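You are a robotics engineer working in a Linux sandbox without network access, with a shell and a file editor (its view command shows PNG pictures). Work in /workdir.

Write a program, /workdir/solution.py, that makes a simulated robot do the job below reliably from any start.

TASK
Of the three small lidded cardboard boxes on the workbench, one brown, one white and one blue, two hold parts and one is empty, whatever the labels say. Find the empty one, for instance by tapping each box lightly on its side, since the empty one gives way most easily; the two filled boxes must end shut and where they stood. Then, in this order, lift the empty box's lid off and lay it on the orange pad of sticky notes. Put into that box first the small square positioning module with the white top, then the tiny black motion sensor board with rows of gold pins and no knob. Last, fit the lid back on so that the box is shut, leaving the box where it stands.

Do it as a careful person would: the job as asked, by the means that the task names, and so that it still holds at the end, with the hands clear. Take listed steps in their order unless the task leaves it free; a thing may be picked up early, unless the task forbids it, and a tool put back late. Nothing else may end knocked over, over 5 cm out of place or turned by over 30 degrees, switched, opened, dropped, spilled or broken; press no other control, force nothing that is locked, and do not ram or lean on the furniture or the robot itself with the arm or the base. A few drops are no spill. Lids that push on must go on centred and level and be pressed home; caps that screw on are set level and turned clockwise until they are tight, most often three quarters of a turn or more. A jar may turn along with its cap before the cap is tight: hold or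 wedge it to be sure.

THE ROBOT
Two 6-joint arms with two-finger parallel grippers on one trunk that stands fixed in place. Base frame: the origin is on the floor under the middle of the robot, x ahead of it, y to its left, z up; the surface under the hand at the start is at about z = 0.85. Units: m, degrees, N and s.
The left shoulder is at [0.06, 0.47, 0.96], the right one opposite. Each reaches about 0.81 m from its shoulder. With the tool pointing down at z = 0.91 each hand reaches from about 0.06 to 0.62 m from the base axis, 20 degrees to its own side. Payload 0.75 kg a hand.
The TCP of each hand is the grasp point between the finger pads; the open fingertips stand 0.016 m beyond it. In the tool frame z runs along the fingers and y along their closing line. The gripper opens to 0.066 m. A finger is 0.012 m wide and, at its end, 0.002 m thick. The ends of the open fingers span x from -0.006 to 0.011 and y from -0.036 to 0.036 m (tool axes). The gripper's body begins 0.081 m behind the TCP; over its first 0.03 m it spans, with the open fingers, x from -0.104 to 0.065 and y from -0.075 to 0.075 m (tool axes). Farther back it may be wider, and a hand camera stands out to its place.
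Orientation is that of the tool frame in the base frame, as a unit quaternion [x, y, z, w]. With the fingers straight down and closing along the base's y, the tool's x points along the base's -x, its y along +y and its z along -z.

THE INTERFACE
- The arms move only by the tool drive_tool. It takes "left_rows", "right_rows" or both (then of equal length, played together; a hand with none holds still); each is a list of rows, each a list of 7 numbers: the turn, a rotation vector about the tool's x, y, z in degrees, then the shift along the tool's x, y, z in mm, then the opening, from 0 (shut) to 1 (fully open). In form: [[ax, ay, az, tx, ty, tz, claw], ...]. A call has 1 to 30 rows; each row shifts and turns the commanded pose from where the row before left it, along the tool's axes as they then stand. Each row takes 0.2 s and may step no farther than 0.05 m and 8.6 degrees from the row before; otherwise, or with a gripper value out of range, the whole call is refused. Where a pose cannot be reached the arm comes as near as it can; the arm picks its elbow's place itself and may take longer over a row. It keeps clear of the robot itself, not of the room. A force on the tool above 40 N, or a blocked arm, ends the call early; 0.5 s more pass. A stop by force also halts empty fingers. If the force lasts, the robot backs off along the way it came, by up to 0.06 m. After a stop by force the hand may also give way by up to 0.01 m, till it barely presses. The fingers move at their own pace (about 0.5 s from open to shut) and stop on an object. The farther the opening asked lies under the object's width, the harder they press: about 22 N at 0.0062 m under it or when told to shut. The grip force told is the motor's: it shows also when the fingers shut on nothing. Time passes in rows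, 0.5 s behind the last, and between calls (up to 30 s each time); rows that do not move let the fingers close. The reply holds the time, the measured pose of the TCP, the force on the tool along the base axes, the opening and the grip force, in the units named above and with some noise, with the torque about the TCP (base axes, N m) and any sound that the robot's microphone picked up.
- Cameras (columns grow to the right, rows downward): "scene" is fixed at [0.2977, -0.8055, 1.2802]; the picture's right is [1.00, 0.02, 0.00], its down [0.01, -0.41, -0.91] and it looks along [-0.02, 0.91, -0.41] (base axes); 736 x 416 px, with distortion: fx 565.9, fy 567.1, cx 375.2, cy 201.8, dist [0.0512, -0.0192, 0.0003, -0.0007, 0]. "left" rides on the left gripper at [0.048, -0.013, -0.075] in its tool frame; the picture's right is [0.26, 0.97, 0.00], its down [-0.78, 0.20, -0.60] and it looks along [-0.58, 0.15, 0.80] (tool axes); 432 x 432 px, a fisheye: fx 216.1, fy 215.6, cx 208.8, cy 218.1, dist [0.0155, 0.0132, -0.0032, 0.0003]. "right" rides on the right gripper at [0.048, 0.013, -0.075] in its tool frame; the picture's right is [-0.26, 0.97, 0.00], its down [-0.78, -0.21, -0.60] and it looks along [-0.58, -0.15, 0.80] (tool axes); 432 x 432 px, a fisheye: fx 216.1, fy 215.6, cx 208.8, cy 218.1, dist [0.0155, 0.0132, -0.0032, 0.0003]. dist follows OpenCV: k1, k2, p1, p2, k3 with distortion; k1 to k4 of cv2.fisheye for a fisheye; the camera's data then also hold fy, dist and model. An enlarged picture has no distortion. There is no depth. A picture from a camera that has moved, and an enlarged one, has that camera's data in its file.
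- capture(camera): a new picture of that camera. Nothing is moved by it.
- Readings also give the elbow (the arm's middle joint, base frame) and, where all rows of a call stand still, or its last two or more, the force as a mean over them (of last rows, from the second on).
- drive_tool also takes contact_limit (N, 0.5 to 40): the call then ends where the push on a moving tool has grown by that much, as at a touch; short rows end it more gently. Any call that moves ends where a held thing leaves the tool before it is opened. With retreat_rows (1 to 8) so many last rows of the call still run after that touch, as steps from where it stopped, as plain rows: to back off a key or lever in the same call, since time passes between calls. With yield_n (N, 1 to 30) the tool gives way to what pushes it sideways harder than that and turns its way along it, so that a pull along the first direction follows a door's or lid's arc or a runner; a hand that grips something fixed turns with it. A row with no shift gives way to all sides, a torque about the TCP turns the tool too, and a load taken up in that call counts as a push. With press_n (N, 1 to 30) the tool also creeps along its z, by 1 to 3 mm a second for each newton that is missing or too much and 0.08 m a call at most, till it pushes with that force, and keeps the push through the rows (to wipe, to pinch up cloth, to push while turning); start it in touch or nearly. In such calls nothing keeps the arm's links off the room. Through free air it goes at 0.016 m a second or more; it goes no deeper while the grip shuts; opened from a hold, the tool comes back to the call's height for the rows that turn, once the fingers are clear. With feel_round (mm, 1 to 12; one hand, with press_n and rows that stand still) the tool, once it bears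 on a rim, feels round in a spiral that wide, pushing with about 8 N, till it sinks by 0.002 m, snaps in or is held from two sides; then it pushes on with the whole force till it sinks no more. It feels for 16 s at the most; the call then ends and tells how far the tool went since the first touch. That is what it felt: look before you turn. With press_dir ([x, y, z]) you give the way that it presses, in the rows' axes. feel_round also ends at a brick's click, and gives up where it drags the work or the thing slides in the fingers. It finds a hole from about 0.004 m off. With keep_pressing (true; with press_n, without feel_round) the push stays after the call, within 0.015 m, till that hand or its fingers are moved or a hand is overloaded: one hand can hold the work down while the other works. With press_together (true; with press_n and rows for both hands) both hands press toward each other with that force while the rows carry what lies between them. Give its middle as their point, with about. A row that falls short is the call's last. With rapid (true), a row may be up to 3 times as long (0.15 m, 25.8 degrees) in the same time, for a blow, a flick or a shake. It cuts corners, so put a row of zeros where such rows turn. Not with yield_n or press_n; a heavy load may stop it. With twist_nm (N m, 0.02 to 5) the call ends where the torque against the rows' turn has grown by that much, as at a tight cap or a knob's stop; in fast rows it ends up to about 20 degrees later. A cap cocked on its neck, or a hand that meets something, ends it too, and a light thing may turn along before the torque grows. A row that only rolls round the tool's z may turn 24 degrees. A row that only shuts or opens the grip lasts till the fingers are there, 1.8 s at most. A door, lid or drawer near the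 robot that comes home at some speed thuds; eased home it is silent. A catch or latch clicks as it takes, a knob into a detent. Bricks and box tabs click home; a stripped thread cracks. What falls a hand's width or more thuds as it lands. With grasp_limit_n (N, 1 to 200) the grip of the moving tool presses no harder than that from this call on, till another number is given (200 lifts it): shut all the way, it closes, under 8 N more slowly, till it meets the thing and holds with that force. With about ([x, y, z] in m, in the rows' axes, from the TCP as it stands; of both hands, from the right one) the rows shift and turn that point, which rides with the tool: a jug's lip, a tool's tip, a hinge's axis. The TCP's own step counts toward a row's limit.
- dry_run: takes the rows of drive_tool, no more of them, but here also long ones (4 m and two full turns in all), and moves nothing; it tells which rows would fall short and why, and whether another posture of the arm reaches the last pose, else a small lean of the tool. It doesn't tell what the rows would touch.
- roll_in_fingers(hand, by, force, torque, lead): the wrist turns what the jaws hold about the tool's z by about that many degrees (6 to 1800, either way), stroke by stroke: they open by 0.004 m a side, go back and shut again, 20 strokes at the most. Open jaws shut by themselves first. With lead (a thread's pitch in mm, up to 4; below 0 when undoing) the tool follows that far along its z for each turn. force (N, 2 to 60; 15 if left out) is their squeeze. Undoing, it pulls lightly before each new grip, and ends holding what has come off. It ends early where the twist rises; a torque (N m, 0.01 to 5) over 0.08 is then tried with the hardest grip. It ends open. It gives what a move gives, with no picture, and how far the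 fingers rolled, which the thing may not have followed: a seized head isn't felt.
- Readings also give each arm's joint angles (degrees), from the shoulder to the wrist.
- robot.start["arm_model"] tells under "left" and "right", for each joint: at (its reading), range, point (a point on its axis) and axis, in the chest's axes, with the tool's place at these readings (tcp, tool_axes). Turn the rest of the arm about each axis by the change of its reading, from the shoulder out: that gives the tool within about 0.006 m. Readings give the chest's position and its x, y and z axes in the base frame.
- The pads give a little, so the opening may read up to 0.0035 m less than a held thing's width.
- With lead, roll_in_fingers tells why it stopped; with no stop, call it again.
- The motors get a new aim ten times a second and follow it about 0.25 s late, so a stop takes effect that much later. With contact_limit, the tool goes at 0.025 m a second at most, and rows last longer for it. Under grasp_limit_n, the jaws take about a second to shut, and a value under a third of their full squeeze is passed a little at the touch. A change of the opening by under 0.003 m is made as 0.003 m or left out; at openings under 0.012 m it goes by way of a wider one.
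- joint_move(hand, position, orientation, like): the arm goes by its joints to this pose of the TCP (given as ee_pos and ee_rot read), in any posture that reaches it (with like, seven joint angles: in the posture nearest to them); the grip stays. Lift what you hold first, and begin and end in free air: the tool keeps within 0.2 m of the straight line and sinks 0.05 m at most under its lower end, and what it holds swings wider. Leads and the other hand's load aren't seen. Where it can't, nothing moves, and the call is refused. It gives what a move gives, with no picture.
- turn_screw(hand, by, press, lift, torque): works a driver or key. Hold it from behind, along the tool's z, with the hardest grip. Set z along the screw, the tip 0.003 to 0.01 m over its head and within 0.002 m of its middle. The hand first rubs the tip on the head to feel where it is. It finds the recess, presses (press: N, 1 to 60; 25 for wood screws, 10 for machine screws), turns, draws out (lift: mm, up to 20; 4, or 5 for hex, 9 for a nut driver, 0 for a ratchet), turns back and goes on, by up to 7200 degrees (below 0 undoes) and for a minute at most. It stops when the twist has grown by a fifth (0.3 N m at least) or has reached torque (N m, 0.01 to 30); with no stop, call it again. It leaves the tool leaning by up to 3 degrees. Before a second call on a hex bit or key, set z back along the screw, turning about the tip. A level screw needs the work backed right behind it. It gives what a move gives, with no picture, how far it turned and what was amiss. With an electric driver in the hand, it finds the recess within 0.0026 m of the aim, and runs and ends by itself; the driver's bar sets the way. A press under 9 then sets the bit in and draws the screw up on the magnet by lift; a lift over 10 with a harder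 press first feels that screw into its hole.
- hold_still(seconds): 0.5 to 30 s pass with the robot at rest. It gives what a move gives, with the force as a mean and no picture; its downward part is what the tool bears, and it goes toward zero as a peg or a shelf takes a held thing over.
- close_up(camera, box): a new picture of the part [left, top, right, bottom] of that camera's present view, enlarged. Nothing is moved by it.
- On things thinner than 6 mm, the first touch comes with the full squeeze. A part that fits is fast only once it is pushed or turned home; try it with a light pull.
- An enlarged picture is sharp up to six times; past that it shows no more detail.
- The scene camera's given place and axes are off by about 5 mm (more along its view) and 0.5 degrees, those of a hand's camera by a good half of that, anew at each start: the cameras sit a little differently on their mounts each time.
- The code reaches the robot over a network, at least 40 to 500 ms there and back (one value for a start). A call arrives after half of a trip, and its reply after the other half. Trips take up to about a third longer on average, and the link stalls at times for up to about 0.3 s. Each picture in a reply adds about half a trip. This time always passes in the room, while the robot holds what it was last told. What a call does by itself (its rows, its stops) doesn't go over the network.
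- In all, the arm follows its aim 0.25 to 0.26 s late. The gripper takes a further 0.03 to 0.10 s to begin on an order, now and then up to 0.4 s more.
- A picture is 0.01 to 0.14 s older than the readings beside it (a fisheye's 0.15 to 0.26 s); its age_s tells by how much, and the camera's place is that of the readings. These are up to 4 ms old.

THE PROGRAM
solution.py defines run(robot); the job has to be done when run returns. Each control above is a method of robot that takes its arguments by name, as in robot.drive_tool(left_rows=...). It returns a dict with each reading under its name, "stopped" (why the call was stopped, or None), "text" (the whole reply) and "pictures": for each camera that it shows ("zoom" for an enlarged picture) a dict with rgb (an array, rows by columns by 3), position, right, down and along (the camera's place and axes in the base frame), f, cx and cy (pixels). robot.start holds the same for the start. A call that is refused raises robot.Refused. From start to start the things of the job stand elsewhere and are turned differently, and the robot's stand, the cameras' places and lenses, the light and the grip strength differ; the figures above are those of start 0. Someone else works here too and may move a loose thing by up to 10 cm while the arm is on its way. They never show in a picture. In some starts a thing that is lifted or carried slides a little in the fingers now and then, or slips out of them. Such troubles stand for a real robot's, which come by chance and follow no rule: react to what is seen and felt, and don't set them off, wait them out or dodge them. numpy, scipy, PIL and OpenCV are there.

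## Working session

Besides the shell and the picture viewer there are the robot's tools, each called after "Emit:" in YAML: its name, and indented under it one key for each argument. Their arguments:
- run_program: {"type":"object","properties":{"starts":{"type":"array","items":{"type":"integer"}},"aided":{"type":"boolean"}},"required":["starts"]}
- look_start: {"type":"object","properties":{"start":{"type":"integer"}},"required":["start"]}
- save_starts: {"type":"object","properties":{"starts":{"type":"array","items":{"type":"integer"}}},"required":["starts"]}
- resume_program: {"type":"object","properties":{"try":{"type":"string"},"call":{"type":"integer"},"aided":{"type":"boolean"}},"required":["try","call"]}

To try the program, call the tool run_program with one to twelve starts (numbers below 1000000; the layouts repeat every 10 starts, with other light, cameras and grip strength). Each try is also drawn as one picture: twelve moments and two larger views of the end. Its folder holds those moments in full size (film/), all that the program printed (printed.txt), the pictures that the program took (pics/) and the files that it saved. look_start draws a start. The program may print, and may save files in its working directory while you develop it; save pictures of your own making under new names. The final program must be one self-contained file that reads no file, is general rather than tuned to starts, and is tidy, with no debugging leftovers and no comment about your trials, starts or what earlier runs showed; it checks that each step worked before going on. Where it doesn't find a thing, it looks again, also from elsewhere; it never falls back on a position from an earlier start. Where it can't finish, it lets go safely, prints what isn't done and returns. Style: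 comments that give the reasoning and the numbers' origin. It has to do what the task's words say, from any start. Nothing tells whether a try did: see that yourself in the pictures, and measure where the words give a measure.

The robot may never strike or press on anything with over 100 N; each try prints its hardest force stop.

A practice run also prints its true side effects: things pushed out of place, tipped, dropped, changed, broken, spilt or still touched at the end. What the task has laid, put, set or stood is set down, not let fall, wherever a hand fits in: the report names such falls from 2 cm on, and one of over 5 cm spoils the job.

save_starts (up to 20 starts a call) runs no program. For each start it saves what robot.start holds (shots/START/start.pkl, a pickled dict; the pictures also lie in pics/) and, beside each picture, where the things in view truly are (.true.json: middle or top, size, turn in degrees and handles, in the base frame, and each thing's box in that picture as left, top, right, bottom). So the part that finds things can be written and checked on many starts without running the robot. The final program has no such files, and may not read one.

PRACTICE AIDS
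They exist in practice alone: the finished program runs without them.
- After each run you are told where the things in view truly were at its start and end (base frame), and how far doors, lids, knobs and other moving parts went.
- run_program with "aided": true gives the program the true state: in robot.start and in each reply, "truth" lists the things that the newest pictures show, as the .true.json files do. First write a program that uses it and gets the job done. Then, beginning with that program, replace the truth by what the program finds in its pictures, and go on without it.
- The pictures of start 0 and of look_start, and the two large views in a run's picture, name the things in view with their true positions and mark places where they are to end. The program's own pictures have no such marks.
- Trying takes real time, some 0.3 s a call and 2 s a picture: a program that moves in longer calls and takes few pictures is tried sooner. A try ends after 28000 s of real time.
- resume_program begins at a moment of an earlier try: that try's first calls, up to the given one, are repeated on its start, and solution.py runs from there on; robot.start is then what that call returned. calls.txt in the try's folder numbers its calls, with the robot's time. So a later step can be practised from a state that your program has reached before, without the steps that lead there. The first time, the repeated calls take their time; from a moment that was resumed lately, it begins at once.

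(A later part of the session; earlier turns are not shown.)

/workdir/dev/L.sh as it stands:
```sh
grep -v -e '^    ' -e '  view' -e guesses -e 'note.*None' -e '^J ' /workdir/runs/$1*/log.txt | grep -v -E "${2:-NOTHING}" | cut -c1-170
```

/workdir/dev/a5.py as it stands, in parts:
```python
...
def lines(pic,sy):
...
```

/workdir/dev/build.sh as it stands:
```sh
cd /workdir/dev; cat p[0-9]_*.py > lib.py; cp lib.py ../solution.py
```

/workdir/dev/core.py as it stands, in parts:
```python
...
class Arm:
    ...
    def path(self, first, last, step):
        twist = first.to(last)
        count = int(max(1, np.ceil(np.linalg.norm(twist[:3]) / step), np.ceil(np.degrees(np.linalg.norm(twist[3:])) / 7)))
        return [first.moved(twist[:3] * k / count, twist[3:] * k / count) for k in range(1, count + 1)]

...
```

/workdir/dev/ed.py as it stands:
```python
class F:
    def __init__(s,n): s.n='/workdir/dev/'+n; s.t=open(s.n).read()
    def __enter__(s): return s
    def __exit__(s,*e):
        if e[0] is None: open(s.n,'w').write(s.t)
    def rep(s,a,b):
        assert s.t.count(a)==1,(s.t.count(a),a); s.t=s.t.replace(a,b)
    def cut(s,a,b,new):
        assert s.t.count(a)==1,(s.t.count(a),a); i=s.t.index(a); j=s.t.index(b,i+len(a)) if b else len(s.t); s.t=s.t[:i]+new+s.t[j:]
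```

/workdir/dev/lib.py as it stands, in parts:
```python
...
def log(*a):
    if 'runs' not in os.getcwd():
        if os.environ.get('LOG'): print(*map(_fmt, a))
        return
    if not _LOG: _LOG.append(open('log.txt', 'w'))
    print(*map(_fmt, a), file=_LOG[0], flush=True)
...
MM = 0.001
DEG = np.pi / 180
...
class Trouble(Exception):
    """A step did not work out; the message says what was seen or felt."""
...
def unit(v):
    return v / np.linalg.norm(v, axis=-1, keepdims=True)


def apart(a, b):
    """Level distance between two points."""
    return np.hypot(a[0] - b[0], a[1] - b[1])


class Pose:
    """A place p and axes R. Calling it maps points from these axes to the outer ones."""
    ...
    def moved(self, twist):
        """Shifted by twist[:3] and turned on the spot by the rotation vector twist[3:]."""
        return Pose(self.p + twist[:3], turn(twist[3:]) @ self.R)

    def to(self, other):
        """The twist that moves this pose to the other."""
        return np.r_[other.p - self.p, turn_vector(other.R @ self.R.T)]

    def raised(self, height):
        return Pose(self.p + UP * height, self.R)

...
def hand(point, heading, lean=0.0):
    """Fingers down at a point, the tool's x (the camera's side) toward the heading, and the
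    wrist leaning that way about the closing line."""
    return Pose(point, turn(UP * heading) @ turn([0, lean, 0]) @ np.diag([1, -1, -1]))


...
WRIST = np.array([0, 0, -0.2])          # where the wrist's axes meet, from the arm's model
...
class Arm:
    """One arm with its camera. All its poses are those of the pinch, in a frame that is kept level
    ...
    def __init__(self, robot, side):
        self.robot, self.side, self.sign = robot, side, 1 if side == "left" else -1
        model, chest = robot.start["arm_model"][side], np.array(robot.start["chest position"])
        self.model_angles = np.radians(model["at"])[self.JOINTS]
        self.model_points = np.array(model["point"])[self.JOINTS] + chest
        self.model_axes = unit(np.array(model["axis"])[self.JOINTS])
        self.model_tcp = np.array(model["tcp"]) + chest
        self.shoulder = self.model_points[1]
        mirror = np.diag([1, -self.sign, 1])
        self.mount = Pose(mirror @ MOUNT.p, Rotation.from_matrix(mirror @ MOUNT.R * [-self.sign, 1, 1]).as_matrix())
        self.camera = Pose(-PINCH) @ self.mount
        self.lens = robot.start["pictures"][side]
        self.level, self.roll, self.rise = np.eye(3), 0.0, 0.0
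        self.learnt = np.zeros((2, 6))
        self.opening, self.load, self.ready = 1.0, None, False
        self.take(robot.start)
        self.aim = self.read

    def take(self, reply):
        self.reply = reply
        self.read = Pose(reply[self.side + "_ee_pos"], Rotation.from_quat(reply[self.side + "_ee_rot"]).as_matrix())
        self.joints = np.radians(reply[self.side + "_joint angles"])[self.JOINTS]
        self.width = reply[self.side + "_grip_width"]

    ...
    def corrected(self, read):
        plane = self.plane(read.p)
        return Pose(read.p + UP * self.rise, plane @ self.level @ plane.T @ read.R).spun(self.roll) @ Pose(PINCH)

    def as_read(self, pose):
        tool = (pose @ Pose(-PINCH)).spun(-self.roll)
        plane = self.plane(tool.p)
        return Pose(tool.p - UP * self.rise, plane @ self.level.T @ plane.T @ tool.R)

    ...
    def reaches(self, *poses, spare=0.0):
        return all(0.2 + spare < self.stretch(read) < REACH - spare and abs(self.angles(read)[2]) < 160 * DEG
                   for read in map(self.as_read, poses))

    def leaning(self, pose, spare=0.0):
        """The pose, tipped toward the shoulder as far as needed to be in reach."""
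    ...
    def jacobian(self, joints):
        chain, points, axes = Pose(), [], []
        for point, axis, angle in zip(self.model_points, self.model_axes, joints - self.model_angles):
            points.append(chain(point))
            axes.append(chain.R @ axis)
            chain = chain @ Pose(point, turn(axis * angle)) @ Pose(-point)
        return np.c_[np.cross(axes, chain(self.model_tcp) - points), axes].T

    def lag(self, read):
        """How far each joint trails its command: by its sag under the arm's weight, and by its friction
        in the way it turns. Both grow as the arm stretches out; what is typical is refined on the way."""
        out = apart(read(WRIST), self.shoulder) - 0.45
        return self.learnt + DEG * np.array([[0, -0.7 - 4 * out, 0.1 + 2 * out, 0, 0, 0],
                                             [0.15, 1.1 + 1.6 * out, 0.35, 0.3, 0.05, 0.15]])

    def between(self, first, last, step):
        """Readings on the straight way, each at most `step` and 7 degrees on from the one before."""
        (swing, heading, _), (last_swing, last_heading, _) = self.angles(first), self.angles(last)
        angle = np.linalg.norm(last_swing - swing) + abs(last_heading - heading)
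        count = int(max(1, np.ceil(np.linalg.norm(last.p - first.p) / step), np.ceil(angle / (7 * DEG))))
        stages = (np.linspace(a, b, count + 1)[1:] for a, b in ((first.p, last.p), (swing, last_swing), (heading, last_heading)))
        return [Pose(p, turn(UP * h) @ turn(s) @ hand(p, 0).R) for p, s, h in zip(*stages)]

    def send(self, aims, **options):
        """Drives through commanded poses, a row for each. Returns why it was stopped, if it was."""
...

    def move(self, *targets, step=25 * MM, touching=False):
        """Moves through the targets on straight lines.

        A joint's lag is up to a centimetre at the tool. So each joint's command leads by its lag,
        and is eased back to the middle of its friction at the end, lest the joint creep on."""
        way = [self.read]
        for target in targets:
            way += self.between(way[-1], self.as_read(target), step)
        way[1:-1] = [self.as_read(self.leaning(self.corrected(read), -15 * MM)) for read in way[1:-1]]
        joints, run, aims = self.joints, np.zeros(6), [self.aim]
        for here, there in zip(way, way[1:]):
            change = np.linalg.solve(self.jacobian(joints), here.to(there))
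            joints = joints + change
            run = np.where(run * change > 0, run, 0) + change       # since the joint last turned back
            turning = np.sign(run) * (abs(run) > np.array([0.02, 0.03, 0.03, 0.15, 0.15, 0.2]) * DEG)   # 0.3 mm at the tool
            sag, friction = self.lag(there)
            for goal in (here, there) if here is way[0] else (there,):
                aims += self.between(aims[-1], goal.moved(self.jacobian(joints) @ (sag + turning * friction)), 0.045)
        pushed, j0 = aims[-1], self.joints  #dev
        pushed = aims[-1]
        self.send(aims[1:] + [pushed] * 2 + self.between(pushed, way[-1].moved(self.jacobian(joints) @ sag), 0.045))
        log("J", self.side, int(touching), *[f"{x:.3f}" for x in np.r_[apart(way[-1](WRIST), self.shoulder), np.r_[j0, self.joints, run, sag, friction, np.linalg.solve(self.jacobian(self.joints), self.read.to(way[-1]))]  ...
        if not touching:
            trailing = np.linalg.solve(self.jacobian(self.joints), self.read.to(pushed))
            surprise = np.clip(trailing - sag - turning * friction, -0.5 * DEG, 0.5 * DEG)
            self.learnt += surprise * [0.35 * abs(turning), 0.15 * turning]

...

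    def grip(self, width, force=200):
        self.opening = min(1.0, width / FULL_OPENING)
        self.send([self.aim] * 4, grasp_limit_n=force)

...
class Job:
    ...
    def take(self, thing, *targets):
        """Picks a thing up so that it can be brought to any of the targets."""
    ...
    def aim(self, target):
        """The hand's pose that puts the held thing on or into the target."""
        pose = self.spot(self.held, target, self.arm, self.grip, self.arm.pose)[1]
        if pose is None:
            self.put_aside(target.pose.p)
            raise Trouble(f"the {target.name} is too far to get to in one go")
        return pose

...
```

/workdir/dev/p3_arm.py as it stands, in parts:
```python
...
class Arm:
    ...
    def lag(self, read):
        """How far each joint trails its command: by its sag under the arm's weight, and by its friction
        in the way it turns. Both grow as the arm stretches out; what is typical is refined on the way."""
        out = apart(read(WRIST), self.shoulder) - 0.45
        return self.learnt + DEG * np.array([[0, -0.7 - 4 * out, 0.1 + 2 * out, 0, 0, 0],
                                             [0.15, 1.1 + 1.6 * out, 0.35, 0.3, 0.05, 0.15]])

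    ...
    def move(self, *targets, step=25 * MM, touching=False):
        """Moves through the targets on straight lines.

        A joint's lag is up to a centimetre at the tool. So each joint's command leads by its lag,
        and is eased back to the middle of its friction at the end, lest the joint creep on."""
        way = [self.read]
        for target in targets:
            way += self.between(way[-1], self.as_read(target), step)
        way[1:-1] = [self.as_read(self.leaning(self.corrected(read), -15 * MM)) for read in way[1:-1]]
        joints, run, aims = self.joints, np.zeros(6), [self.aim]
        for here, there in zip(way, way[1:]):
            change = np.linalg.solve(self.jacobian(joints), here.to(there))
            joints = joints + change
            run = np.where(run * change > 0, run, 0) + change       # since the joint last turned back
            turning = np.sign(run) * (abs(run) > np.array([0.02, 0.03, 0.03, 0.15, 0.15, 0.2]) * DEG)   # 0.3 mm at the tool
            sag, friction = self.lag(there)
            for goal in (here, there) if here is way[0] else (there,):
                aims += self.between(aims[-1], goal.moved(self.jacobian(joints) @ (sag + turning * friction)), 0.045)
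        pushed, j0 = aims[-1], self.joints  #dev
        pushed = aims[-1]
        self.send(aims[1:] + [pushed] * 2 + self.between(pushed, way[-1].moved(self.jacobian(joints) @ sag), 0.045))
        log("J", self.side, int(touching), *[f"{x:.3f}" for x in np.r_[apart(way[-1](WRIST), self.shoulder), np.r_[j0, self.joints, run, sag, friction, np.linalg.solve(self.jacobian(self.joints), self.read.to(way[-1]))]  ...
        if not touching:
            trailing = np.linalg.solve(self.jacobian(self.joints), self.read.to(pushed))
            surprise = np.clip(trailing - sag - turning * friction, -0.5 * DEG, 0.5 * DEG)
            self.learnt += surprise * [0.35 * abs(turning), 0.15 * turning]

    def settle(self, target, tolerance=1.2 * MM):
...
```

```bash
cd /workdir; cat > solution.py <<'EOF'
import sys; sys.path.insert(0,'/workdir/dev')
from lib import *
def run(robot):
    arms=[Arm(robot,s) for s in('left','right')]
    def home(a):
        p=hand([0.28,0.45*a.sign,1.07],np.pi)
        a.take(robot.joint_move(hand=a.side,position=p.p.tolist(),orientation=Rotation.from_matrix(p.R).as_quat().tolist(),like=a.reply[a.side+'_joint angles']))
        a.aim=p
    for a in arms: home(a)
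    a=arms[0]
    for xy in((.40,.10),(.3,.2)):
        p=a.leaning(hand([*xy,.95],np.pi/2),20*MM); a.move(p,step=.035); p0=a.read; c0=a.aim
        def rep(tag):
            q=np.linalg.solve(a.jacobian(a.joints),a.read.to(a.aim))/DEG
            log('E',tag,f"{a.reply['clock']:.1f}",'cmd',(a.aim.p-p0.p)/MM,'read',(a.read.p-p0.p)/MM,'lag',' '.join(f'{x:+.2f}' for x in q))
        def dz(z,rows=1):
            a.send([a.aim.raised(z*MM*(k+1)/rows) for k in range(rows)]); rep(f'dz{z}')
        def hold(s): a.take(robot.hold_still(seconds=s)); rep('hold')
        rep('start'); hold(2)
        dz(-20,2)
        for s in(.5,.5,1,2,4): hold(s)
        for k in range(8): dz(-2)
        dz(8); hold(2)
        for k in range(14): dz(2)
        for s in(.5,1,4): hold(s)
        dz(20,2); hold(.5); hold(2)
EOF
```

```text
(no output)
```

Emit:
run_program:
  starts: [5]

```text
start 5: the program ran to its end; ended at 113 s after 78 calls; force stops 0; side effects: none; picture: runs/021_start5/film.png
truly, at the start (base frame, m): 
truly, at the end (base frame, m): 
truly, parts that move: servo tester switch turns from -12 (shut) to 12 (open) degrees: -12 at the start, -12 to -12 on the way, -12 at the end; encoder knob turns from 0 (shut) to 360 (open) degrees: 0 at the start, 0 to 0 on the way, 0 at the end; servo tester dial turns from -90 (shut) to 90 (open) degrees: 0 at the start, 0 to 0 on the way, 0 at the end; solder spool turns from 0 (shut) to 360 (open) degrees: -0 at the start, -0 to -0 on the way, -0 at the end
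```

```bash
cd /workdir; grep '^E' runs/021*/log.txt | cut -c3-
```

```text
start 8.1 cmd [ 2.3 -0.1 14.5] read [0. 0. 0.] lag -0.22 -1.36 -0.50 +0.08 +0.12 -0.23
hold 10.8 cmd [ 2.3 -0.1 14.5] read [0.3 0.  0.5] lag -0.15 -1.39 -0.35 -0.04 +0.00 -0.30
dz-20 11.9 cmd [ 2.3 -0.1 -5.5] read [  0.3   1.  -14.7] lag -0.08 -0.90 -0.25 -0.01 -0.24 -0.24
hold 13.1 cmd [ 2.3 -0.1 -5.5] read [  0.5   1.  -15.1] lag -0.06 -0.95 -0.25 -0.01 -0.19 -0.22
hold 14.3 cmd [ 2.3 -0.1 -5.5] read [  0.7   0.9 -15.3] lag -0.05 -1.00 -0.20 -0.01 -0.19 -0.21
hold 15.9 cmd [ 2.3 -0.1 -5.5] read [  0.6   1.1 -15.6] lag +0.00 -1.06 -0.17 -0.13 -0.28 -0.14
hold 18.6 cmd [ 2.3 -0.1 -5.5] read [  0.6   1.4 -16. ] lag -0.02 -1.02 -0.30 -0.02 -0.18 -0.18
hold 23.4 cmd [ 2.3 -0.1 -5.5] read [  0.7   1.6 -16.4] lag +0.00 -1.02 -0.38 -0.02 -0.10 -0.16
dz-2 24.3 cmd [ 2.3 -0.1 -7.5] read [  0.9   1.4 -16.5] lag +0.05 -1.02 -0.02 -0.13 -0.47 -0.09
dz-2 25.2 cmd [ 2.3 -0.1 -9.5] read [  1.3   1.  -16.6] lag +0.00 -0.82 +0.01 +0.00 -0.36 -0.16
dz-2 26.1 cmd [  2.3  -0.1 -11.5] read [  1.3   1.1 -18.8] lag +0.01 -0.81 -0.03 +0.00 -0.32 -0.15
dz-2 27.0 cmd [  2.3  -0.1 -13.5] read [  1.7   0.7 -19.1] lag +0.05 -0.79 +0.25 -0.11 -0.51 -0.09
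dz-2 27.9 cmd [  2.3  -0.1 -15.5] read [  1.5   0.8 -20.9] lag +0.05 -0.74 +0.21 -0.11 -0.52 -0.10
dz-2 28.8 cmd [  2.3  -0.1 -17.5] read [  1.5   1.  -22.7] lag +0.06 -0.70 +0.18 -0.11 -0.53 -0.08
dz-2 29.7 cmd [  2.3  -0.1 -19.5] read [  2.1   0.2 -22.9] lag +0.05 -0.68 +0.50 -0.10 -0.64 -0.10
dz-2 30.6 cmd [  2.3  -0.1 -21.5] read [  2.2   0.4 -23.8] lag +0.07 -0.62 +0.61 -0.10 -0.81 -0.08
dz8 31.5 cmd [  2.3  -0.1 -13.5] read [  1.3   1.3 -22.2] lag +0.07 -0.84 -0.26 -0.11 -0.06 -0.07
hold 34.2 cmd [  2.3  -0.1 -13.5] read [  1.6   1.2 -21.8] lag +0.09 -0.88 -0.11 -0.11 -0.17 -0.06
dz2 35.1 cmd [  2.3  -0.1 -11.5] read [  1.2   1.6 -21.7] lag +0.09 -1.00 -0.28 -0.13 -0.11 -0.05
dz2 36.0 cmd [ 2.3 -0.1 -9.5] read [  1.6   1.5 -19.4] lag +0.11 -1.06 -0.12 -0.12 -0.21 -0.03
dz2 36.9 cmd [ 2.3 -0.1 -7.5] read [  1.2   1.9 -19. ] lag +0.07 -1.08 -0.40 -0.02 -0.03 -0.09
dz2 37.8 cmd [ 2.3 -0.1 -5.5] read [  1.2   1.4 -16.6] lag +0.03 -1.14 -0.23 -0.02 -0.15 -0.13
dz2 38.7 cmd [ 2.3 -0.1 -3.5] read [  0.9   1.6 -16.4] lag +0.07 -1.20 -0.47 -0.14 +0.05 -0.07
dz2 39.6 cmd [ 2.3 -0.1 -1.5] read [  1.2   1.7 -13.9] lag +0.10 -1.29 -0.22 -0.14 -0.22 -0.04
dz2 40.5 cmd [ 2.3 -0.1  0.5] read [  1.    1.9 -13.7] lag +0.10 -1.28 -0.59 -0.14 +0.13 -0.04
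dz2 41.4 cmd [ 2.3 -0.1  2.5] read [  0.6   2.1 -11.7] lag +0.09 -1.35 -0.47 -0.15 -0.14 -0.05
dz2 42.3 cmd [ 2.3 -0.1  4.5] read [  0.5   2.2 -11.2] lag +0.04 -1.36 -0.74 -0.04 +0.13 -0.12
dz2 43.2 cmd [ 2.3 -0.1  6.5] read [ 0.6  1.6 -8.7] lag +0.05 -1.44 -0.51 -0.15 -0.02 -0.09
dz2 44.1 cmd [ 2.3 -0.1  8.5] read [ 0.5  2.  -7.9] lag +0.03 -1.48 -0.68 -0.04 +0.07 -0.13
dz2 45.0 cmd [ 2.3 -0.1 10.5] read [ 0.9  1.7 -5.5] lag +0.08 -1.56 -0.46 -0.16 -0.06 -0.06
dz2 45.9 cmd [ 2.3 -0.1 12.5] read [ 0.7  1.8 -4.7] lag +0.03 -1.54 -0.73 -0.04 +0.19 -0.13
dz2 46.9 cmd [ 2.3 -0.1 14.5] read [ 0.4  2.  -2.5] lag +0.07 -1.52 -0.72 -0.16 +0.05 -0.08
hold 48.1 cmd [ 2.3 -0.1 14.5] read [ 0.5  1.8 -2.1] lag +0.01 -1.47 -0.73 -0.04 +0.12 -0.14
hold 49.8 cmd [ 2.3 -0.1 14.5] read [ 1.   1.4 -1.9] lag +0.02 -1.61 -0.45 -0.04 -0.02 -0.13
hold 54.5 cmd [ 2.3 -0.1 14.5] read [ 1.2  1.2 -0.7] lag +0.07 -1.54 -0.33 -0.15 -0.09 -0.08
dz20 55.6 cmd [ 2.3 -0.1 34.5] read [ 1.1  0.9 17.9] lag -0.01 -1.54 -0.59 -0.04 +0.06 -0.17
hold 56.8 cmd [ 2.3 -0.1 34.5] read [ 1.5  0.8 18.7] lag +0.02 -1.62 -0.31 -0.04 -0.15 -0.14
hold 59.5 cmd [ 2.3 -0.1 34.5] read [ 1.7  0.8 19.3] lag +0.03 -1.54 -0.33 -0.04 -0.10 -0.13
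start 62.0 cmd [ 0.2 -2.5  8.8] read [0. 0. 0.] lag +0.27 -1.26 -0.18 -0.06 -0.31 +0.12
hold 64.7 cmd [ 0.2 -2.5  8.8] read [ 0.3 -0.4  0.1] lag +0.25 -1.20 -0.23 -0.05 -0.09 +0.10
dz-20 65.8 cmd [  0.2  -2.5 -11.2] read [  0.8  -0.9 -11.4] lag +0.28 -0.04 +0.00 -0.09 -0.22 +0.15
hold 67.0 cmd [  0.2  -2.5 -11.2] read [  0.7  -0.8 -11.7] lag +0.28 -0.03 -0.06 -0.09 -0.16 +0.15
hold 68.2 cmd [  0.2  -2.5 -11.2] read [  0.4  -0.7 -12. ] lag +0.26 -0.00 -0.16 -0.09 -0.09 +0.13
hold 69.9 cmd [  0.2  -2.5 -11.2] read [  0.3  -0.6 -12.3] lag +0.20 -0.07 -0.13 +0.02 -0.17 +0.02
hold 72.6 cmd [  0.2  -2.5 -11.2] read [  0.2  -0.4 -13. ] lag +0.21 -0.08 -0.26 +0.02 -0.03 +0.03
hold 77.3 cmd [  0.2  -2.5 -11.2] read [  0.2  -0.1 -13.4] lag +0.24 -0.14 -0.27 +0.02 -0.08 +0.07
dz-2 78.2 cmd [  0.2  -2.5 -13.2] read [  0.6  -0.6 -13.5] lag +0.29 +0.02 -0.09 -0.09 -0.18 +0.16
dz-2 79.1 cmd [  0.2  -2.5 -15.2] read [  0.8  -1.  -14.7] lag +0.27 +0.14 -0.08 -0.08 -0.08 +0.13
dz-2 80.0 cmd [  0.2  -2.5 -17.2] read [  0.5  -1.  -16.7] lag +0.23 +0.17 -0.12 -0.08 -0.07 +0.10
dz-2 80.9 cmd [  0.2  -2.5 -19.2] read [  0.5  -2.1 -19.9] lag +0.12 -0.12 +0.01 -0.09 -0.03 -0.01
dz-2 81.8 cmd [  0.2  -2.5 -21.2] read [  0.5  -2.1 -21.4] lag +0.12 -0.09 +0.07 -0.09 -0.12 -0.01
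dz-2 82.7 cmd [  0.2  -2.5 -23.2] read [  0.7  -2.4 -23.2] lag +0.11 -0.14 +0.18 -0.09 -0.18 -0.02
dz-2 83.6 cmd [  0.2  -2.5 -25.2] read [  0.5  -2.  -25.8] lag +0.13 -0.17 +0.10 -0.09 -0.18 +0.09
dz-2 84.5 cmd [  0.2  -2.5 -27.2] read [  0.2  -2.  -27.6] lag +0.10 -0.12 +0.08 -0.09 -0.21 +0.05
dz8 85.4 cmd [  0.2  -2.5 -19.2] read [ -1.8  -0.1 -27.3] lag +0.02 -0.72 -0.75 -0.02 +0.41 -0.13
hold 88.2 cmd [  0.2  -2.5 -19.2] read [ -1.7  -0.4 -26.8] lag +0.00 -0.72 -0.63 -0.02 +0.30 -0.15
dz2 89.1 cmd [  0.2  -2.5 -17.2] read [ -1.5  -0.4 -25.4] lag +0.09 -0.85 -0.59 -0.15 +0.28 +0.07
dz2 90.0 cmd [  0.2  -2.5 -15.2] read [ -1.9   0.3 -24.8] lag +0.13 -1.03 -0.66 -0.18 +0.17 +0.04
dz2 90.9 cmd [  0.2  -2.5 -13.2] read [ -1.8   0.1 -23.7] lag +0.06 -1.13 -0.71 -0.05 +0.32 -0.08
dz2 91.8 cmd [  0.2  -2.5 -11.2] read [ -1.5  -0.4 -22.2] lag +0.11 -1.32 -0.56 -0.18 +0.25 +0.02
dz2 92.7 cmd [ 0.2 -2.5 -9.2] read [ -2.    0.3 -21.5] lag +0.01 -1.48 -0.63 +0.04 +0.12 -0.17
dz2 93.6 cmd [ 0.2 -2.5 -7.2] read [ -2.1   0.4 -20.1] lag +0.07 -1.48 -0.75 -0.08 +0.25 -0.06
dz2 94.5 cmd [ 0.2 -2.5 -5.2] read [ -2.1   0.1 -18.6] lag +0.05 -1.61 -0.67 -0.09 +0.20 -0.08
dz2 95.4 cmd [ 0.2 -2.5 -3.2] read [ -1.6  -0.5 -16.9] lag +0.04 -1.76 -0.54 -0.09 +0.21 +0.07
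dz2 96.3 cmd [ 0.2 -2.5 -1.2] read [ -1.9  -0.1 -16.5] lag +0.05 -1.92 -0.67 -0.10 +0.27 +0.09
dz2 97.2 cmd [ 0.2 -2.5  0.8] read [ -2.2   0.5 -15.3] lag +0.09 -2.00 -0.74 -0.11 +0.19 +0.13
dz2 98.1 cmd [ 0.2 -2.5  2.8] read [ -2.4   0.5 -14. ] lag +0.01 -2.08 -0.77 -0.00 +0.19 +0.00
dz2 99.0 cmd [ 0.2 -2.5  4.8] read [ -2.1   0.2 -12.6] lag +0.01 -2.18 -0.76 -0.00 +0.27 +0.01
dz2 99.9 cmd [ 0.2 -2.5  6.8] read [ -2.   -0.2 -10.3] lag -0.02 -2.20 -0.67 -0.01 +0.20 -0.02
dz2 100.8 cmd [ 0.2 -2.5  8.8] read [-1.4 -0.8 -8. ] lag -0.01 -2.31 -0.45 -0.01 +0.10 -0.01
hold 102.0 cmd [ 0.2 -2.5  8.8] read [-1.1 -1.  -7.7] lag +0.06 -2.28 -0.43 -0.12 +0.17 +0.10
hold 103.7 cmd [ 0.2 -2.5  8.8] read [-1.2 -1.  -7. ] lag +0.05 -2.14 -0.46 -0.11 +0.17 +0.08
hold 108.3 cmd [ 0.2 -2.5  8.8] read [-0.7 -1.3 -5.6] lag +0.07 -2.07 -0.26 -0.10 +0.02 +0.10
dz20 109.4 cmd [ 0.2 -2.5 28.8] read [-1.2 -0.6 10.9] lag +0.09 -2.12 -0.90 -0.12 +0.48 +0.12
hold 110.6 cmd [ 0.2 -2.5 28.8] read [-1.2 -0.8 11.6] lag +0.07 -2.11 -0.78 -0.11 +0.34 +0.10
hold 113.3 cmd [ 0.2 -2.5 28.8] read [-0.9 -1.  12.4] lag +0.08 -2.05 -0.69 -0.11 +0.30 -0.05
```

```bash
cd /workdir/dev; cp p3_arm.py p3_arm.old; cat > /tmp/e1.py <<'EOF'
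import sys; sys.path.insert(0,'/workdir/dev')
from ed import F
with F('p3_arm.py') as f:
    f.rep('''        self.learnt = np.zeros((2, 6))
''','''        self.turning, self.trim = np.zeros(6), np.zeros(6)
''')
    f.rep('''        self.take(robot.start)
        self.aim = self.read
''','''        self.take(robot.start)
        self.goal = self.aim = self.read        # what the reading is meant to be, and what is commanded for that
''')
    f.cut('    def lag(self, read):','    def between','''    def lag(self, read):
        """How far each joint trails its command, as measured in free air: by its sag under the arm's
        weight, and by its friction in the way it turns. The shoulder's grow as the arm stretches out."""
        out = apart(read(WRIST), self.shoulder) - 0.45
        sag, friction = np.array([[0, -1.27 - 3.1 * out, -0.3, 0, 0, 0], [0.16, 1.12 + 1.4 * out, 0.38, 0.22, 0.07, 0.17]])
        return (sag + self.turning * friction) * DEG

''')
    f.rep('''                self.aim = self.read
                raise''','''                self.goal = self.aim = self.read
                raise''')
    f.cut('    def move(self, *targets','    def grip(self','''    def go_home(self):
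        """Goes to the place at the robot's side where it is out of the way. Unlike the rows, this
        names the commanded pose outright, so that it is known exactly from then on."""
        self.goal = self.aim = hand([0.28, 0.45 * self.sign, 1.07], np.pi)
        self.take(self.robot.joint_move(hand=self.side, position=self.aim.p.tolist(), like=self.reply[self.side + "_joint angles"],
                                        orientation=Rotation.from_matrix(self.aim.R).as_quat().tolist()))

    def move(self, *targets, step=25 * MM, touching=False):
        """Moves through the targets on straight lines. The command leads by the joints' lag, which is up
        to 2 cm at the tool, and by a trim for what was still missing after the last moves in free air."""
        way = [self.goal]
        for target in targets:
            way += self.between(way[-1], self.as_read(target), step)
        way[1:-1] = [self.as_read(self.leaning(self.corrected(read), -15 * MM)) for read in way[1:-1]]
        joints, aims = self.joints, [self.aim]
        for here, there in zip(way, way[1:]):
            change = np.linalg.solve(self.jacobian(joints), here.to(there))
            joints = joints + change
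            self.turning += (np.sign(change) - self.turning) * (1 - np.exp(-abs(change) / (self.SIGMA * DEG)))
            aims += self.between(aims[-1], there.moved(self.jacobian(joints) @ self.lag(there) + self.trim), 0.045)
        self.goal = way[-1]
        self.send(aims[1:] + aims[-1:])
        miss = self.read.to(self.goal)
        log("  miss", miss[:3] / MM, miss[3:] / DEG, "trim", self.trim[:3] / MM, self.trim[3:] / DEG)
        if not touching:
            self.trim += self.GAIN * miss
        return miss

    SIGMA, GAIN = 0.4, 0.6

    def settle(self, target, tolerance=1.2 * MM):
        """Moves to the target and corrects what is left, as long as that is over the tolerance."""
        for _ in range(10):
            miss = self.move(target, step=10 * MM)
            if max(np.hypot(*miss[:2]), abs(miss[2])) < tolerance and np.linalg.norm(miss[3:]) < 1.5 * DEG:
                return
        raise Trouble(f"the {self.side} hand stays off its aim")

''')
EOF
python3 /tmp/e1.py; sh build.sh; cd ..; cat > solution.py <<'EOF'
import sys; sys.path.insert(0,'/workdir/dev')
from lib import *
def run(robot):
    rng=np.random.default_rng(int(os.getcwd().split('start')[-1]))
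    arms=[Arm(robot,s) for s in('left','right')]
    for a in arms: a.go_home()
    r=robot.close_up(camera='left',box=[100,100,300,300]); log('keys',list(r))
    for a in arms:
        for i in range(6):
            while 1:
                p=hand([rng.uniform(.24,.44),a.sign*rng.uniform(-.06,.33),.93],rng.uniform(0,2*np.pi))
                p=a.leaning(p,20*MM)
                if a.reaches(p,p.raised(-.03)) and p.tilt<25*DEG: break
            d=unit(rng.normal(size=3)*[1,1,0])
            for a.SIGMA in (.1,.4,1.):
                def M(tag,m): log('M',a.SIGMA,tag,*(m[:3]/MM))
                M('aside',a.move(p@Pose([.03,-.04*a.sign,0]),step=.035)); M('above',a.move(p)); M('down',a.move(p.raised(-.018),step=.01))
                for k in range(3): M(f'again{k}',a.move(p.raised(-.018)))
                q=p.raised(-.028); M('down2',a.move(q,step=.005)); a.move(q)
                M('draw',a.move(Pose(q.p+d*.013,q.R),step=.003,touching=True))
                M('back',a.move(Pose(q.p+d*.008,q.R),step=.003,touching=True))
                M('up',a.move(p))
        a.move(hand([0.28,0.45*a.sign,1.05],np.pi),step=.035)
EOF
cat > dev/j6.py <<'EOF'
import glob,sys,numpy as np,collections
D=collections.defaultdict(list)
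for f in glob.glob(f'/workdir/runs/{sys.argv[1]}*/log.txt'):
    for l in open(f):
        if l.startswith('M '): w=l.split(); D[w[2],w[1]].append([float(x) for x in w[3:]])
for k in sorted(D,key=lambda k:[a for a,_ in D].index(k[0])):
    e=np.array(D[k]); print(k,'xy',np.percentile(np.hypot(e[:,0],e[:,1]),[50,90,100]).round(1),'z',np.percentile(e[:,2],[0,10,50,90,100]).round(1))
EOF
```

```text
(no output)
```

Emit:
run_program:
  starts: [5,6]

```text
start 5: the program ran to its end; ended at 606 s after 407 calls; force stops 0; side effects: none; picture: runs/022_start5/film.png
truly, at the start (base frame, m): 
truly, at the end (base frame, m): box lid middle [0.38, -0.055, 0.869], turned -90.0 degrees; sticky notes middle [0.239, -0.156, 0.855], turned -21.0 degrees; positioning module middle [0.329, 0.006, 0.853], turned 70.0 degrees; parts box middle [0.38, -0.055, 0.861], turned -90.0 degrees; motion sensor board middle [0.421, -0.284, 0.856], turned -56.0 degrees; probe lead middle [0.542, 0.524, 0.857]; brass tip cleaner middle [0.56, -0.51, 0.863], turned -90.0 degrees; solder wire middle [0.538, -0.602, 0.876]; iron cord middle [0.552, -0.582, 0.857]; solder spool middle [0.57, -0.605, 0.888], turned to -0.0 degrees (shut 0.0, open 360.0); soldering iron middle [0.629, -0.425, 0.891], turned 0.0 degrees; solder reel stand middle [0.57, -0.605, 0.874], turned -90.0 degrees; probe lead middle [0.61, 0.495, 0.86]; box lid middle [0.28, 0.105, 0.869], turned -90.0 degrees; test probe middle [0.615, 0.365, 0.857], turned -90.0 degrees; parts box middle [0.28, 0.105, 0.861], turned -90.0 degrees
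truly, parts that move: servo tester switch turns from -12 (shut) to 12 (open) degrees: -12 at the start, -12 to -12 on the way, -12 at the end; encoder knob turns from 0 (shut) to 360 (open) degrees: 0 at the start, 0 to 0 on the way, 0 at the end; servo tester dial turns from -90 (shut) to 90 (open) degrees: 0 at the start, 0 to 0 on the way, 0 at the end; solder spool turns from 0 (shut) to 360 (open) degrees: -0 at the start, -0 to -0 on the way, -0 at the end

start 6: the program ran to its end; ended at 605 s after 402 calls; force stops 0; side effects: none; picture: runs/022_start6/film.png
truly, at the start (base frame, m): 
truly, at the end (base frame, m): box lid middle [0.38, 0.191, 0.869], turned -90.0 degrees; sticky notes middle [0.305, 0.008, 0.855], turned -172.0 degrees; positioning module middle [0.421, 0.283, 0.853], turned -79.0 degrees; parts box middle [0.38, 0.191, 0.861], turned -90.0 degrees; motion sensor board middle [0.407, 0.111, 0.856], turned 137.0 degrees; box lid middle [0.28, 0.351, 0.869], turned -90.0 degrees; parts box middle [0.28, 0.351, 0.861], turned -90.0 degrees; box lid middle [0.25, 0.191, 0.869], turned -90.0 degrees; probe lead middle [0.542, 0.474, 0.857]; parts box middle [0.25, 0.191, 0.861], turned -90.0 degrees; brass tip cleaner middle [0.56, -0.56, 0.863], turned -90.0 degrees; soldering iron middle [0.629, -0.475, 0.891], turned 0.0 degrees; solder wire middle [0.538, -0.652, 0.876]; iron cord middle [0.551, -0.632, 0.857]; probe lead middle [0.61, 0.445, 0.86]; solder spool middle [0.57, -0.655, 0.888], turned to -0.0 degrees (shut 0.0, open 360.0)
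truly, parts that move: solder spool turns from 0 (shut) to 360 (open) degrees: -0 at the start, -0 to -0 on the way, -0 at the end; encoder knob turns from 0 (shut) to 360 (open) degrees: 0 at the start, 0 to 0 on the way, 0 at the end; servo tester switch turns from -12 (shut) to 12 (open) degrees: -12 at the start, -12 to -12 on the way, -12 at the end; servo tester dial turns from -90 (shut) to 90 (open) degrees: 0 at the start, 0 to 0 on the way, 0 at the end
```

```bash
cd /workdir; grep keys runs/022*5/log.txt; python3 dev/j6.py 022
```

```text
keys ['stopped', 'text', '1.80 times; it has an f, cx and cy of its own', 'pictures']
('aside', '0.10') xy [1.9 3.5 6.4] z [-7.1 -2.  -0.   3.   8.4]
('aside', '0.40') xy [1.4 2.7 3.7] z [-7.9 -4.5 -1.2  1.   1.8]
('aside', '1.00') xy [1.5 2.4 2.9] z [-6.9 -4.  -0.9  0.9  1.7]
('above', '0.10') xy [1.5 2.6 3.2] z [-4.3 -2.8 -0.4  2.5 16.7]
('above', '0.40') xy [1.1 2.1 2.7] z [-3.2 -1.9  0.2  1.8  9.8]
('above', '1.00') xy [1.1 2.6 2.9] z [-3.2 -2.  -0.5  2.3  7.6]
('down', '0.10') xy [1.5 2.4 5.4] z [-2.9 -1.  -0.   2.1  4.3]
('down', '0.40') xy [1.3 2.3 2.3] z [-4.2 -2.1 -0.6  0.8  1.6]
('down', '1.00') xy [1.  2.1 2.7] z [-7.3 -4.4 -1.5  0.3  5.2]
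('again0', '0.10') xy [1.3 2.4 5.4] z [-0.8  0.6  1.9  3.1  4.2]
('again0', '0.40') xy [1.3 2.4 2.5] z [-3.7 -0.4  1.1  3.7  4.7]
('again0', '1.00') xy [1.2 2.  2.7] z [-2.9 -1.8  0.8  2.2  5.3]
('again1', '0.10') xy [1.1 1.5 2.4] z [0.5 0.8 2.  4.2 5.2]
('again1', '0.40') xy [1.1 1.8 2.7] z [-3.6  0.3  1.7  3.   3.8]
('again1', '1.00') xy [1.  1.8 2.1] z [-2.5 -1.1  1.4  2.5  2.7]
('again2', '0.10') xy [0.7 1.5 1.7] z [-1.   0.7  1.9  4.2  5.4]
('again2', '0.40') xy [0.8 1.2 2. ] z [-1.3 -0.1  1.8  3.   3.8]
('again2', '1.00') xy [0.8 1.4 1.8] z [-5.1 -0.3  1.7  2.8  3.9]
('down2', '0.10') xy [1.3 2.4 3.2] z [-6.7 -4.7 -2.1 -0.7  0.7]
('down2', '0.40') xy [1.2 2.5 3.9] z [-5.2 -4.2 -2.   0.8  4.1]
('down2', '1.00') xy [1.  2.1 3. ] z [-9.2 -3.9 -1.3  1.3  2.6]
('draw', '0.10') xy [1.9 3.2 4.2] z [-8.4 -6.7 -1.8 -0.1  0.8]
('draw', '0.40') xy [1.9 2.9 3.5] z [-13.   -3.3  -0.3   1.6   3.6]
('draw', '1.00') xy [1.3 2.3 2.6] z [-4.2 -1.4  1.2  4.4  8.5]
('back', '0.10') xy [2.1 3.2 4.9] z [-10.1  -6.1  -1.3   0.3   1.8]
('back', '0.40') xy [1.3 2.8 3.2] z [-14.6  -5.4  -1.2   2.4   4.9]
('back', '1.00') xy [1.8 3.9 4.8] z [-6.3 -2.5  0.6  3.9  8.3]
('up', '0.10') xy [2.6 3.5 3.5] z [-9.  -6.4 -1.6 -0.1  0.8]
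('up', '0.40') xy [2.  3.4 3.7] z [-12.9  -4.2   0.2   2.    3.7]
('up', '1.00') xy [1.8 3.8 4.5] z [-9.6 -4.6  0.3  4.5  6.2]
```

```bash
cd /workdir/dev; cp p3_arm.py p3_arm.trim; cp p3_arm.old p3_arm.py; cat > /tmp/e1.py <<'EOF'
import sys; sys.path.insert(0,'/workdir/dev')
from ed import F
with F('p3_arm.py') as f:
    f.rep('''[[0, -0.7 - 4 * out, 0.1 + 2 * out, 0, 0, 0],
                                             [0.15, 1.1 + 1.6 * out, 0.35, 0.3, 0.05, 0.15]]''','''[[0, -1.27 - 3.1 * out, -0.3, 0, 0, 0],
                                             [0.16, 1.05 + 1.3 * out, 0.36, 0.22, 0.07, 0.17]]''')
    f.rep('''    def move(self, *targets''','''    def go_home(self):
        """Goes to the place at the robot's side where it is out of the way. Unlike the rows, this
        names the commanded pose outright, so that it is known exactly from then on."""
        self.aim = hand([0.28, 0.45 * self.sign, 1.07], np.pi)
        self.take(self.robot.joint_move(hand=self.side, position=self.aim.p.tolist(), like=self.reply[self.side + "_joint angles"],
                                        orientation=Rotation.from_matrix(self.aim.R).as_quat().tolist()))

    GAINS, DWELL = (0.35, 0.15), 2

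    def move(self, *targets''')
    f.rep('[0.35 * abs(turning), 0.15 * turning]\n','[self.GAINS[0] * abs(turning), self.GAINS[1] * turning]\n        return self.read.to(way[-1])\n')
    f.rep('[pushed] * 2','[pushed] * self.DWELL')
EOF
python3 /tmp/e1.py; sh build.sh; cd ..; sed -i 's/for a.SIGMA in (.1,.4,1.):/for kind,(a.GAINS,a.DWELL) in enumerate((((.35,.15),2),((.35,.35),2),((.3,.2),5))):/; s/a.SIGMA/kind/' solution.py
```

```text
(no output)
```

Emit:
run_program:
  starts: [5,6]

```text
start 5: the program ran to its end; ended at 323 s after 172 calls; force stops 4, the hardest at 48 N; side effects: parts box lid is still touched; picture: runs/023_start5/film.png
truly, at the start (base frame, m): 
truly, at the end (base frame, m): box lid middle [0.32, -0.155, 0.86], turned -176.0 degrees; sticky notes middle [0.239, -0.159, 0.855], turned -20.0 degrees; positioning module middle [0.329, 0.006, 0.853], turned 70.0 degrees; parts box middle [0.38, -0.056, 0.861], turned -90.0 degrees; motion sensor board middle [0.421, -0.284, 0.856], turned -56.0 degrees; box lid middle [0.25, -0.055, 0.869], turned -90.0 degrees; parts box middle [0.25, -0.055, 0.861], turned -90.0 degrees; black lead middle [0.499, -0.033, 0.864]; servo plug middle [0.573, -0.186, 0.853], turned 0.0 degrees; encoder knob middle [0.509, 0.019, 0.875], turned to 0.0 degrees (shut 0.0, open 360.0); servo lead middle [0.561, -0.067, 0.856]; box lid middle [0.28, 0.105, 0.869], turned -90.0 degrees; parts box middle [0.28, 0.105, 0.861], turned -90.0 degrees; rotary encoder middle [0.513, 0.019, 0.859], turned -87.0 degrees; charger board middle [0.516, 0.04, 0.854], turned -89.0 degrees; display module middle [0.513, 0.066, 0.854], turned -88.0 degrees
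truly, parts that move: solder spool turns from 0 (shut) to 360 (open) degrees: -0 at the start, -0 to -0 on the way, -0 at the end; servo tester switch turns from -12 (shut) to 12 (open) degrees: -12 at the start, -12 to -12 on the way, -12 at the end; servo tester dial turns from -90 (shut) to 90 (open) degrees: 0 at the start, 0 to 0 on the way, 0 at the end; encoder knob turns from 0 (shut) to 360 (open) degrees: 0 at the start, 0 to 0 on the way, 0 at the end; meter dial turns from -60 (shut) to 60 (open) degrees: -60 at the start, -60 to -60 on the way, -60 at the end
Trouble: the right arm was stopped: stopped in row 7 (right hand): the held thing left the tool; the commanded pose is now the measured one.
The white box is empty.
Trouble: the pad of sticky notes is not where it was.
Trouble: the pad of sticky notes has moved.
Trouble: the right hand stays 10 mm off its aim.
Giving up (no success in 4 tries). Not done: find the empty box and lay its lid on the pad; put the positioning module in; put the motion sensor board in; fit the lid back on.
Trouble: the right arm was stopped: stopped in row 5 (right hand): the force on the tool passed its limit at 43 N (the readings are from after the stop); the commanded pose is now the measured one.
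Trouble: the right arm was stopped: stopped in row 7 (right hand): the force on the tool passed its limit at 48 N (the readings are from after the stop); the commanded pose is now the measured one.
Trouble: the right arm was stopped: stopped in row 6 (right hand): the force on the tool passed its limit at 40 N (the readings are from after the stop); the commanded pose is now the measured one.
Trouble: the right arm was stopped: stopped in row 6 (right hand): the force on the tool passed its limit at 40 N (the readings are from after the stop); the commanded pose is now the measured one.
The right hand could not be cleared: no success in 4 tries.

start 6: the program ran to its end; ended at 365 s after 182 calls; force stops 0; side effects: none; picture: runs/023_start6/film.png
truly, at the start (base frame, m): 
truly, at the end (base frame, m): box lid middle [0.381, 0.187, 0.869], turned -90.0 degrees; sticky notes middle [0.305, 0.008, 0.855], turned -172.0 degrees; positioning module middle [0.381, 0.176, 0.855], turned -90.0 degrees; parts box middle [0.382, 0.186, 0.861], turned -90.0 degrees; motion sensor board middle [0.379, 0.202, 0.858], turned 179.0 degrees; box lid middle [0.28, 0.351, 0.869], turned -90.0 degrees; parts box middle [0.28, 0.351, 0.861], turned -90.0 degrees; box lid middle [0.25, 0.191, 0.869], turned -90.0 degrees; probe lead middle [0.542, 0.474, 0.857]; parts box middle [0.25, 0.191, 0.861], turned -90.0 degrees; brass tip cleaner middle [0.56, -0.56, 0.863], turned -90.0 degrees; solder wire middle [0.538, -0.652, 0.876]; soldering iron middle [0.629, -0.475, 0.891], turned 0.0 degrees; iron cord middle [0.551, -0.632, 0.857]; probe lead middle [0.61, 0.445, 0.86]; solder spool middle [0.57, -0.655, 0.888], turned to -0.0 degrees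 (shut 0.0, open 360.0)
truly, parts that move: solder spool turns from 0 (shut) to 360 (open) degrees: -0 at the start, -0 to -0 on the way, -0 at the end; encoder knob turns from 0 (shut) to 360 (open) degrees: 0 at the start, 0 to 0 on the way, 0 at the end
The white box is empty.
Trouble: the white lid does not sit right on the white box.
Done: both parts are in the white box, and it is shut.
```

```bash
cd /workdir; python3 dev/j6.py 023
```

```text
(no output)
```

```bash
cd /workdir; sh dev/L.sh 023_start5 | sed -n '/open_if/,$p' | head -70; grep -A12 'hand stays' runs/023_start5/log.txt | cut -c1-330
```

```text
STEP open_if_empty white box 123.70
plan white lid 16.88 right <[379.5 -58.6 866.5] yaw 90.5 tilt [0. 0.]>
  note white lid <[378.1 -58.4 872.2] yaw 90.0 tilt [ 0.5 -0.6]> right level [-3.2 -0.7] rise -3.30
  note white lid <[379.3 -59.3 874.5] yaw 90.6 tilt [ 0.7 -0.1]> right level [-3.9 -1.1] rise -4.79
roll right -5.52
settle [ 0.5 -0.3 -1.6] [-0.   0.3 -0.1]
settle [ 1.  -0.4 -0. ] [ 0.1 -0.  -0.1]
gripped white lid 48.20 <[-0.4  0.  -6.5] yaw 0.1 tilt [-0.1 -0. ]>
regard white lid <[ 0.3 -0.1 -1.6] yaw -0.3 tilt [-0.2 -0.3]>
TROUBLE the right arm was stopped: stopped in row 7 (right hand): the held thing left the tool; the commanded pose is now the measured one
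STEP open_if_empty white box 157.10
  note white lid <[343.7 -83.4 868.6] yaw 106.0 tilt [-25.2  -6.9]> right level [-3.9 -1.1] rise -4.79
plan white lid 50.91 right <[346.5 -82.6 862.9] yaw 107.1 tilt [24.5  9.3]>
  note white lid <[349.3 -86.5 863.2] yaw 102.7 tilt [-27.7  -4.8]> right level [-3.9 -1.1] rise -4.79
  note white lid <[348.1 -85.5 863.6] yaw 103.1 tilt [-26.4  -5.4]> right level [-3.9 -1.1] rise -4.79
settle [ 0.6 -1.7 -2.9] [-0.1  0.2 -0.3]
settle [ 0.2 -2.  -2.9] [-0.2  0.3 -0.1]
settle [ 0.  -1.9 -2.9] [-0.8  0.2  0.1]
settle [ 0.  -1.9 -3. ] [-0.6  0.3 -0.1]
settle [-0.8 -1.9 -3.4] [-0.6  0.2 -0.1]
gripped white lid 47.80 <[-1.4  0.  -3.9] yaw -0.2 tilt [2.9 0.4]>
regard white lid <[ 1.4 -0.  -0.4] yaw -0.3 tilt [1.  1.3]>
  note white box <[380.8 -60.1 870.8] yaw 88.8 tilt [-0.4  0.1]> right level [-3.5 -0.9] rise -3.75
regard white lid <[0.  0.1 0.1] yaw -0.1 tilt [-0.  -0.1]>
  contents white box 0.86 0.070 5.15
TROUBLE the pad of sticky notes is not where it was
STEP open_if_empty white box 212.30
settle [-1.2 -1.3 -2.2] [-0.3  0.4 -0.2]
settle [-1.3 -1.3 -2.3] [-0.5  0.3 -0.1]
settle [-1.2 -1.3 -2.3] [-0.3  0.2  0. ]
settle [-1.2 -1.1 -2.2] [-0.1  0.4 -0.1]
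settle [-1.2 -1.3 -2.2] [-0.2  0.3 -0.2]
  note pad of sticky notes <[375.5 -73.  862.1] yaw 0.5 tilt [-2.5 -1.1]> left level [0.5 0.8] rise 4.44
plan white lid 10.22 right <[ 251.4 -148.6  856.8] yaw -0.5 tilt [0.4 0.5]>
  note white lid <[ 248.9 -152.3  869.5] yaw -0.3 tilt [-0.4  0.5]> right level [-3.5 -0.9] rise -3.75
  note white lid <[ 249.9 -151.3  868.6] yaw -0.5 tilt [-0.4 -0.3]> right level [-3.5 -0.9] rise -3.75
settle [1.6 0.8 2.4] [ 0.4 -0.5 -0. ]
settle [-1.   0.5 -0.1] [ 0.1  0.3 -0.1]
gripped white lid 48.00 <[-0.9  0.  -6.4] yaw 0.1 tilt [0.3 0.1]>
regard white lid <[ 0.9  0.1 -0.5] yaw 0.1 tilt [0.5 0.8]>
  note pad of sticky notes <[366.3 -63.  851.1] yaw -0.9 tilt [-15.1  -0.1]> right level [9.5 6.8] rise 14.48
TROUBLE the pad of sticky notes has moved
STEP open_if_empty white box 285.60
settle [-2.5 -2.1 -9.7] [-0.6  0.9 -0.2]
settle [-2.3 -2.2 -9.8] [-0.9  1.  -0.5]
TROUBLE the right hand stays 10 mm off its aim
STEP park 297.20
settle [ -1.7  -1.4 -10. ] [-0.8  0.5  0.5]
TROUBLE the right arm was stopped: stopped in row 5 (right hand): the force on the tool passed its limit at 43 N (the readings are from after the stop); the commanded pos
STEP park 306.40
TROUBLE the right arm was stopped: stopped in row 7 (right hand): the force on the tool passed its limit at 48 N (the readings are from after the stop); the commanded pos
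STEP park 312.00
TROUBLE the right arm was stopped: stopped in row 6 (right hand): the force on the tool passed its limit at 40 N (the readings are from after the stop); the commanded pos
STEP park 317.50
TROUBLE the right arm was stopped: stopped in row 6 (right hand): the force on the tool passed its limit at 40 N (the readings are from after the stop); the commanded pos
TROUBLE the right hand stays 10 mm off its aim
STEP park 297.20
J right 0 0.383 56.300 15.600 109.500 -14.500 47.600 -109.800 56.200 13.400 107.400 -13.000 52.600 -111.500 -0.000 0.000 -2.052 1.120 5.060 0.000 -0.003 0.604 0.275 0.214 -0.508 0.011 0.080 1.373 0.626 0.472 0.362 0.453 0.112 -0.901 0.017 -0.490 0.010 0.083 -0.000 0.000 -1.000 1.000 1.000 0.000 4.000
J right 0 0.385 56.200 13.400 107.400 -13.000 52.600 -111.500 56.300 15.300 109.800 -14.500 48.100 -109.600 -0.000 3.719 3.072 -1.311 -6.446 2.090 -0.003 0.600 0.277 0.045 -0.503 0.011 0.080 1.374 0.625 0.399 0.365 0.453 -0.072 1.211 -0.216 0.319 -0.385 -0.111 -0.000 1.000 1.000 -1.000 -1.000 1.000 5.000
J right 0 0.385 56.300 15.300 109.800 -14.500 48.100 -109.600 56.200 15.500 109.500 -14.100 47.900 -109.500 -0.072 1.429 -0.088 0.242 -0.720 0.005 -0.003 0.775 0.230 0.154 -0.642 -0.023 0.080 1.449 0.605 0.352 0.424 0.438 0.087 1.243 0.272 -0.141 -0.523 -0.072 -1.000 1.000 -1.000 1.000 -1.000 0.000 2.000
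settle [ -1.7  -1.4 -10. ] [-0.8  0.5  0.5]
TROUBLE the right arm was stopped: stopped in row 5 (right hand): the force on the tool passed its limit at 43 N (the readings are from after the stop); the commanded pose is now the measured one
STEP park 306.40
J right 0 0.383 56.300 15.500 109.600 -14.500 47.900 -109.700 56.300 13.900 107.500 -13.100 52.300 -111.300 -0.000 0.000 -2.043 1.103 5.033 0.000 0.027 0.955 0.354 0.103 -0.817 -0.023 0.067 1.522 0.551 0.331 0.499 0.438 0.057 -1.471 -0.133 -0.373 0.726 0.060 -0.000 0.000 -1.000 1.000 1.000 0.000 4.000
TROUBLE the right arm was stopped: stopped in row 7 (right hand): the force on the tool passed its limit at 48 N (the readings are from after the stop); the commanded pose is now the measured one
STEP park 312.00
J right 0 0.385 56.500 15.700 109.200 -14.600 48.600 -110.400 56.600 13.500 107.400 -13.500 53.100 -111.900 -0.000 -3.121 0.000 1.078 -0.000 -1.671 0.027 0.950 0.294 -0.024 -0.642 -0.023 0.067 1.525 0.577 0.276 0.574 0.438 -0.116 -0.747 -0.439 -0.133 0.645 -0.103 -0.000 -1.000 0.000 1.000 -0.000 -1.000 4.000
TROUBLE the right arm was stopped: stopped in row 6 (right hand): the force on the tool passed its limit at 40 N (the readings are from after the stop); the commanded pose is now the measured one
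```

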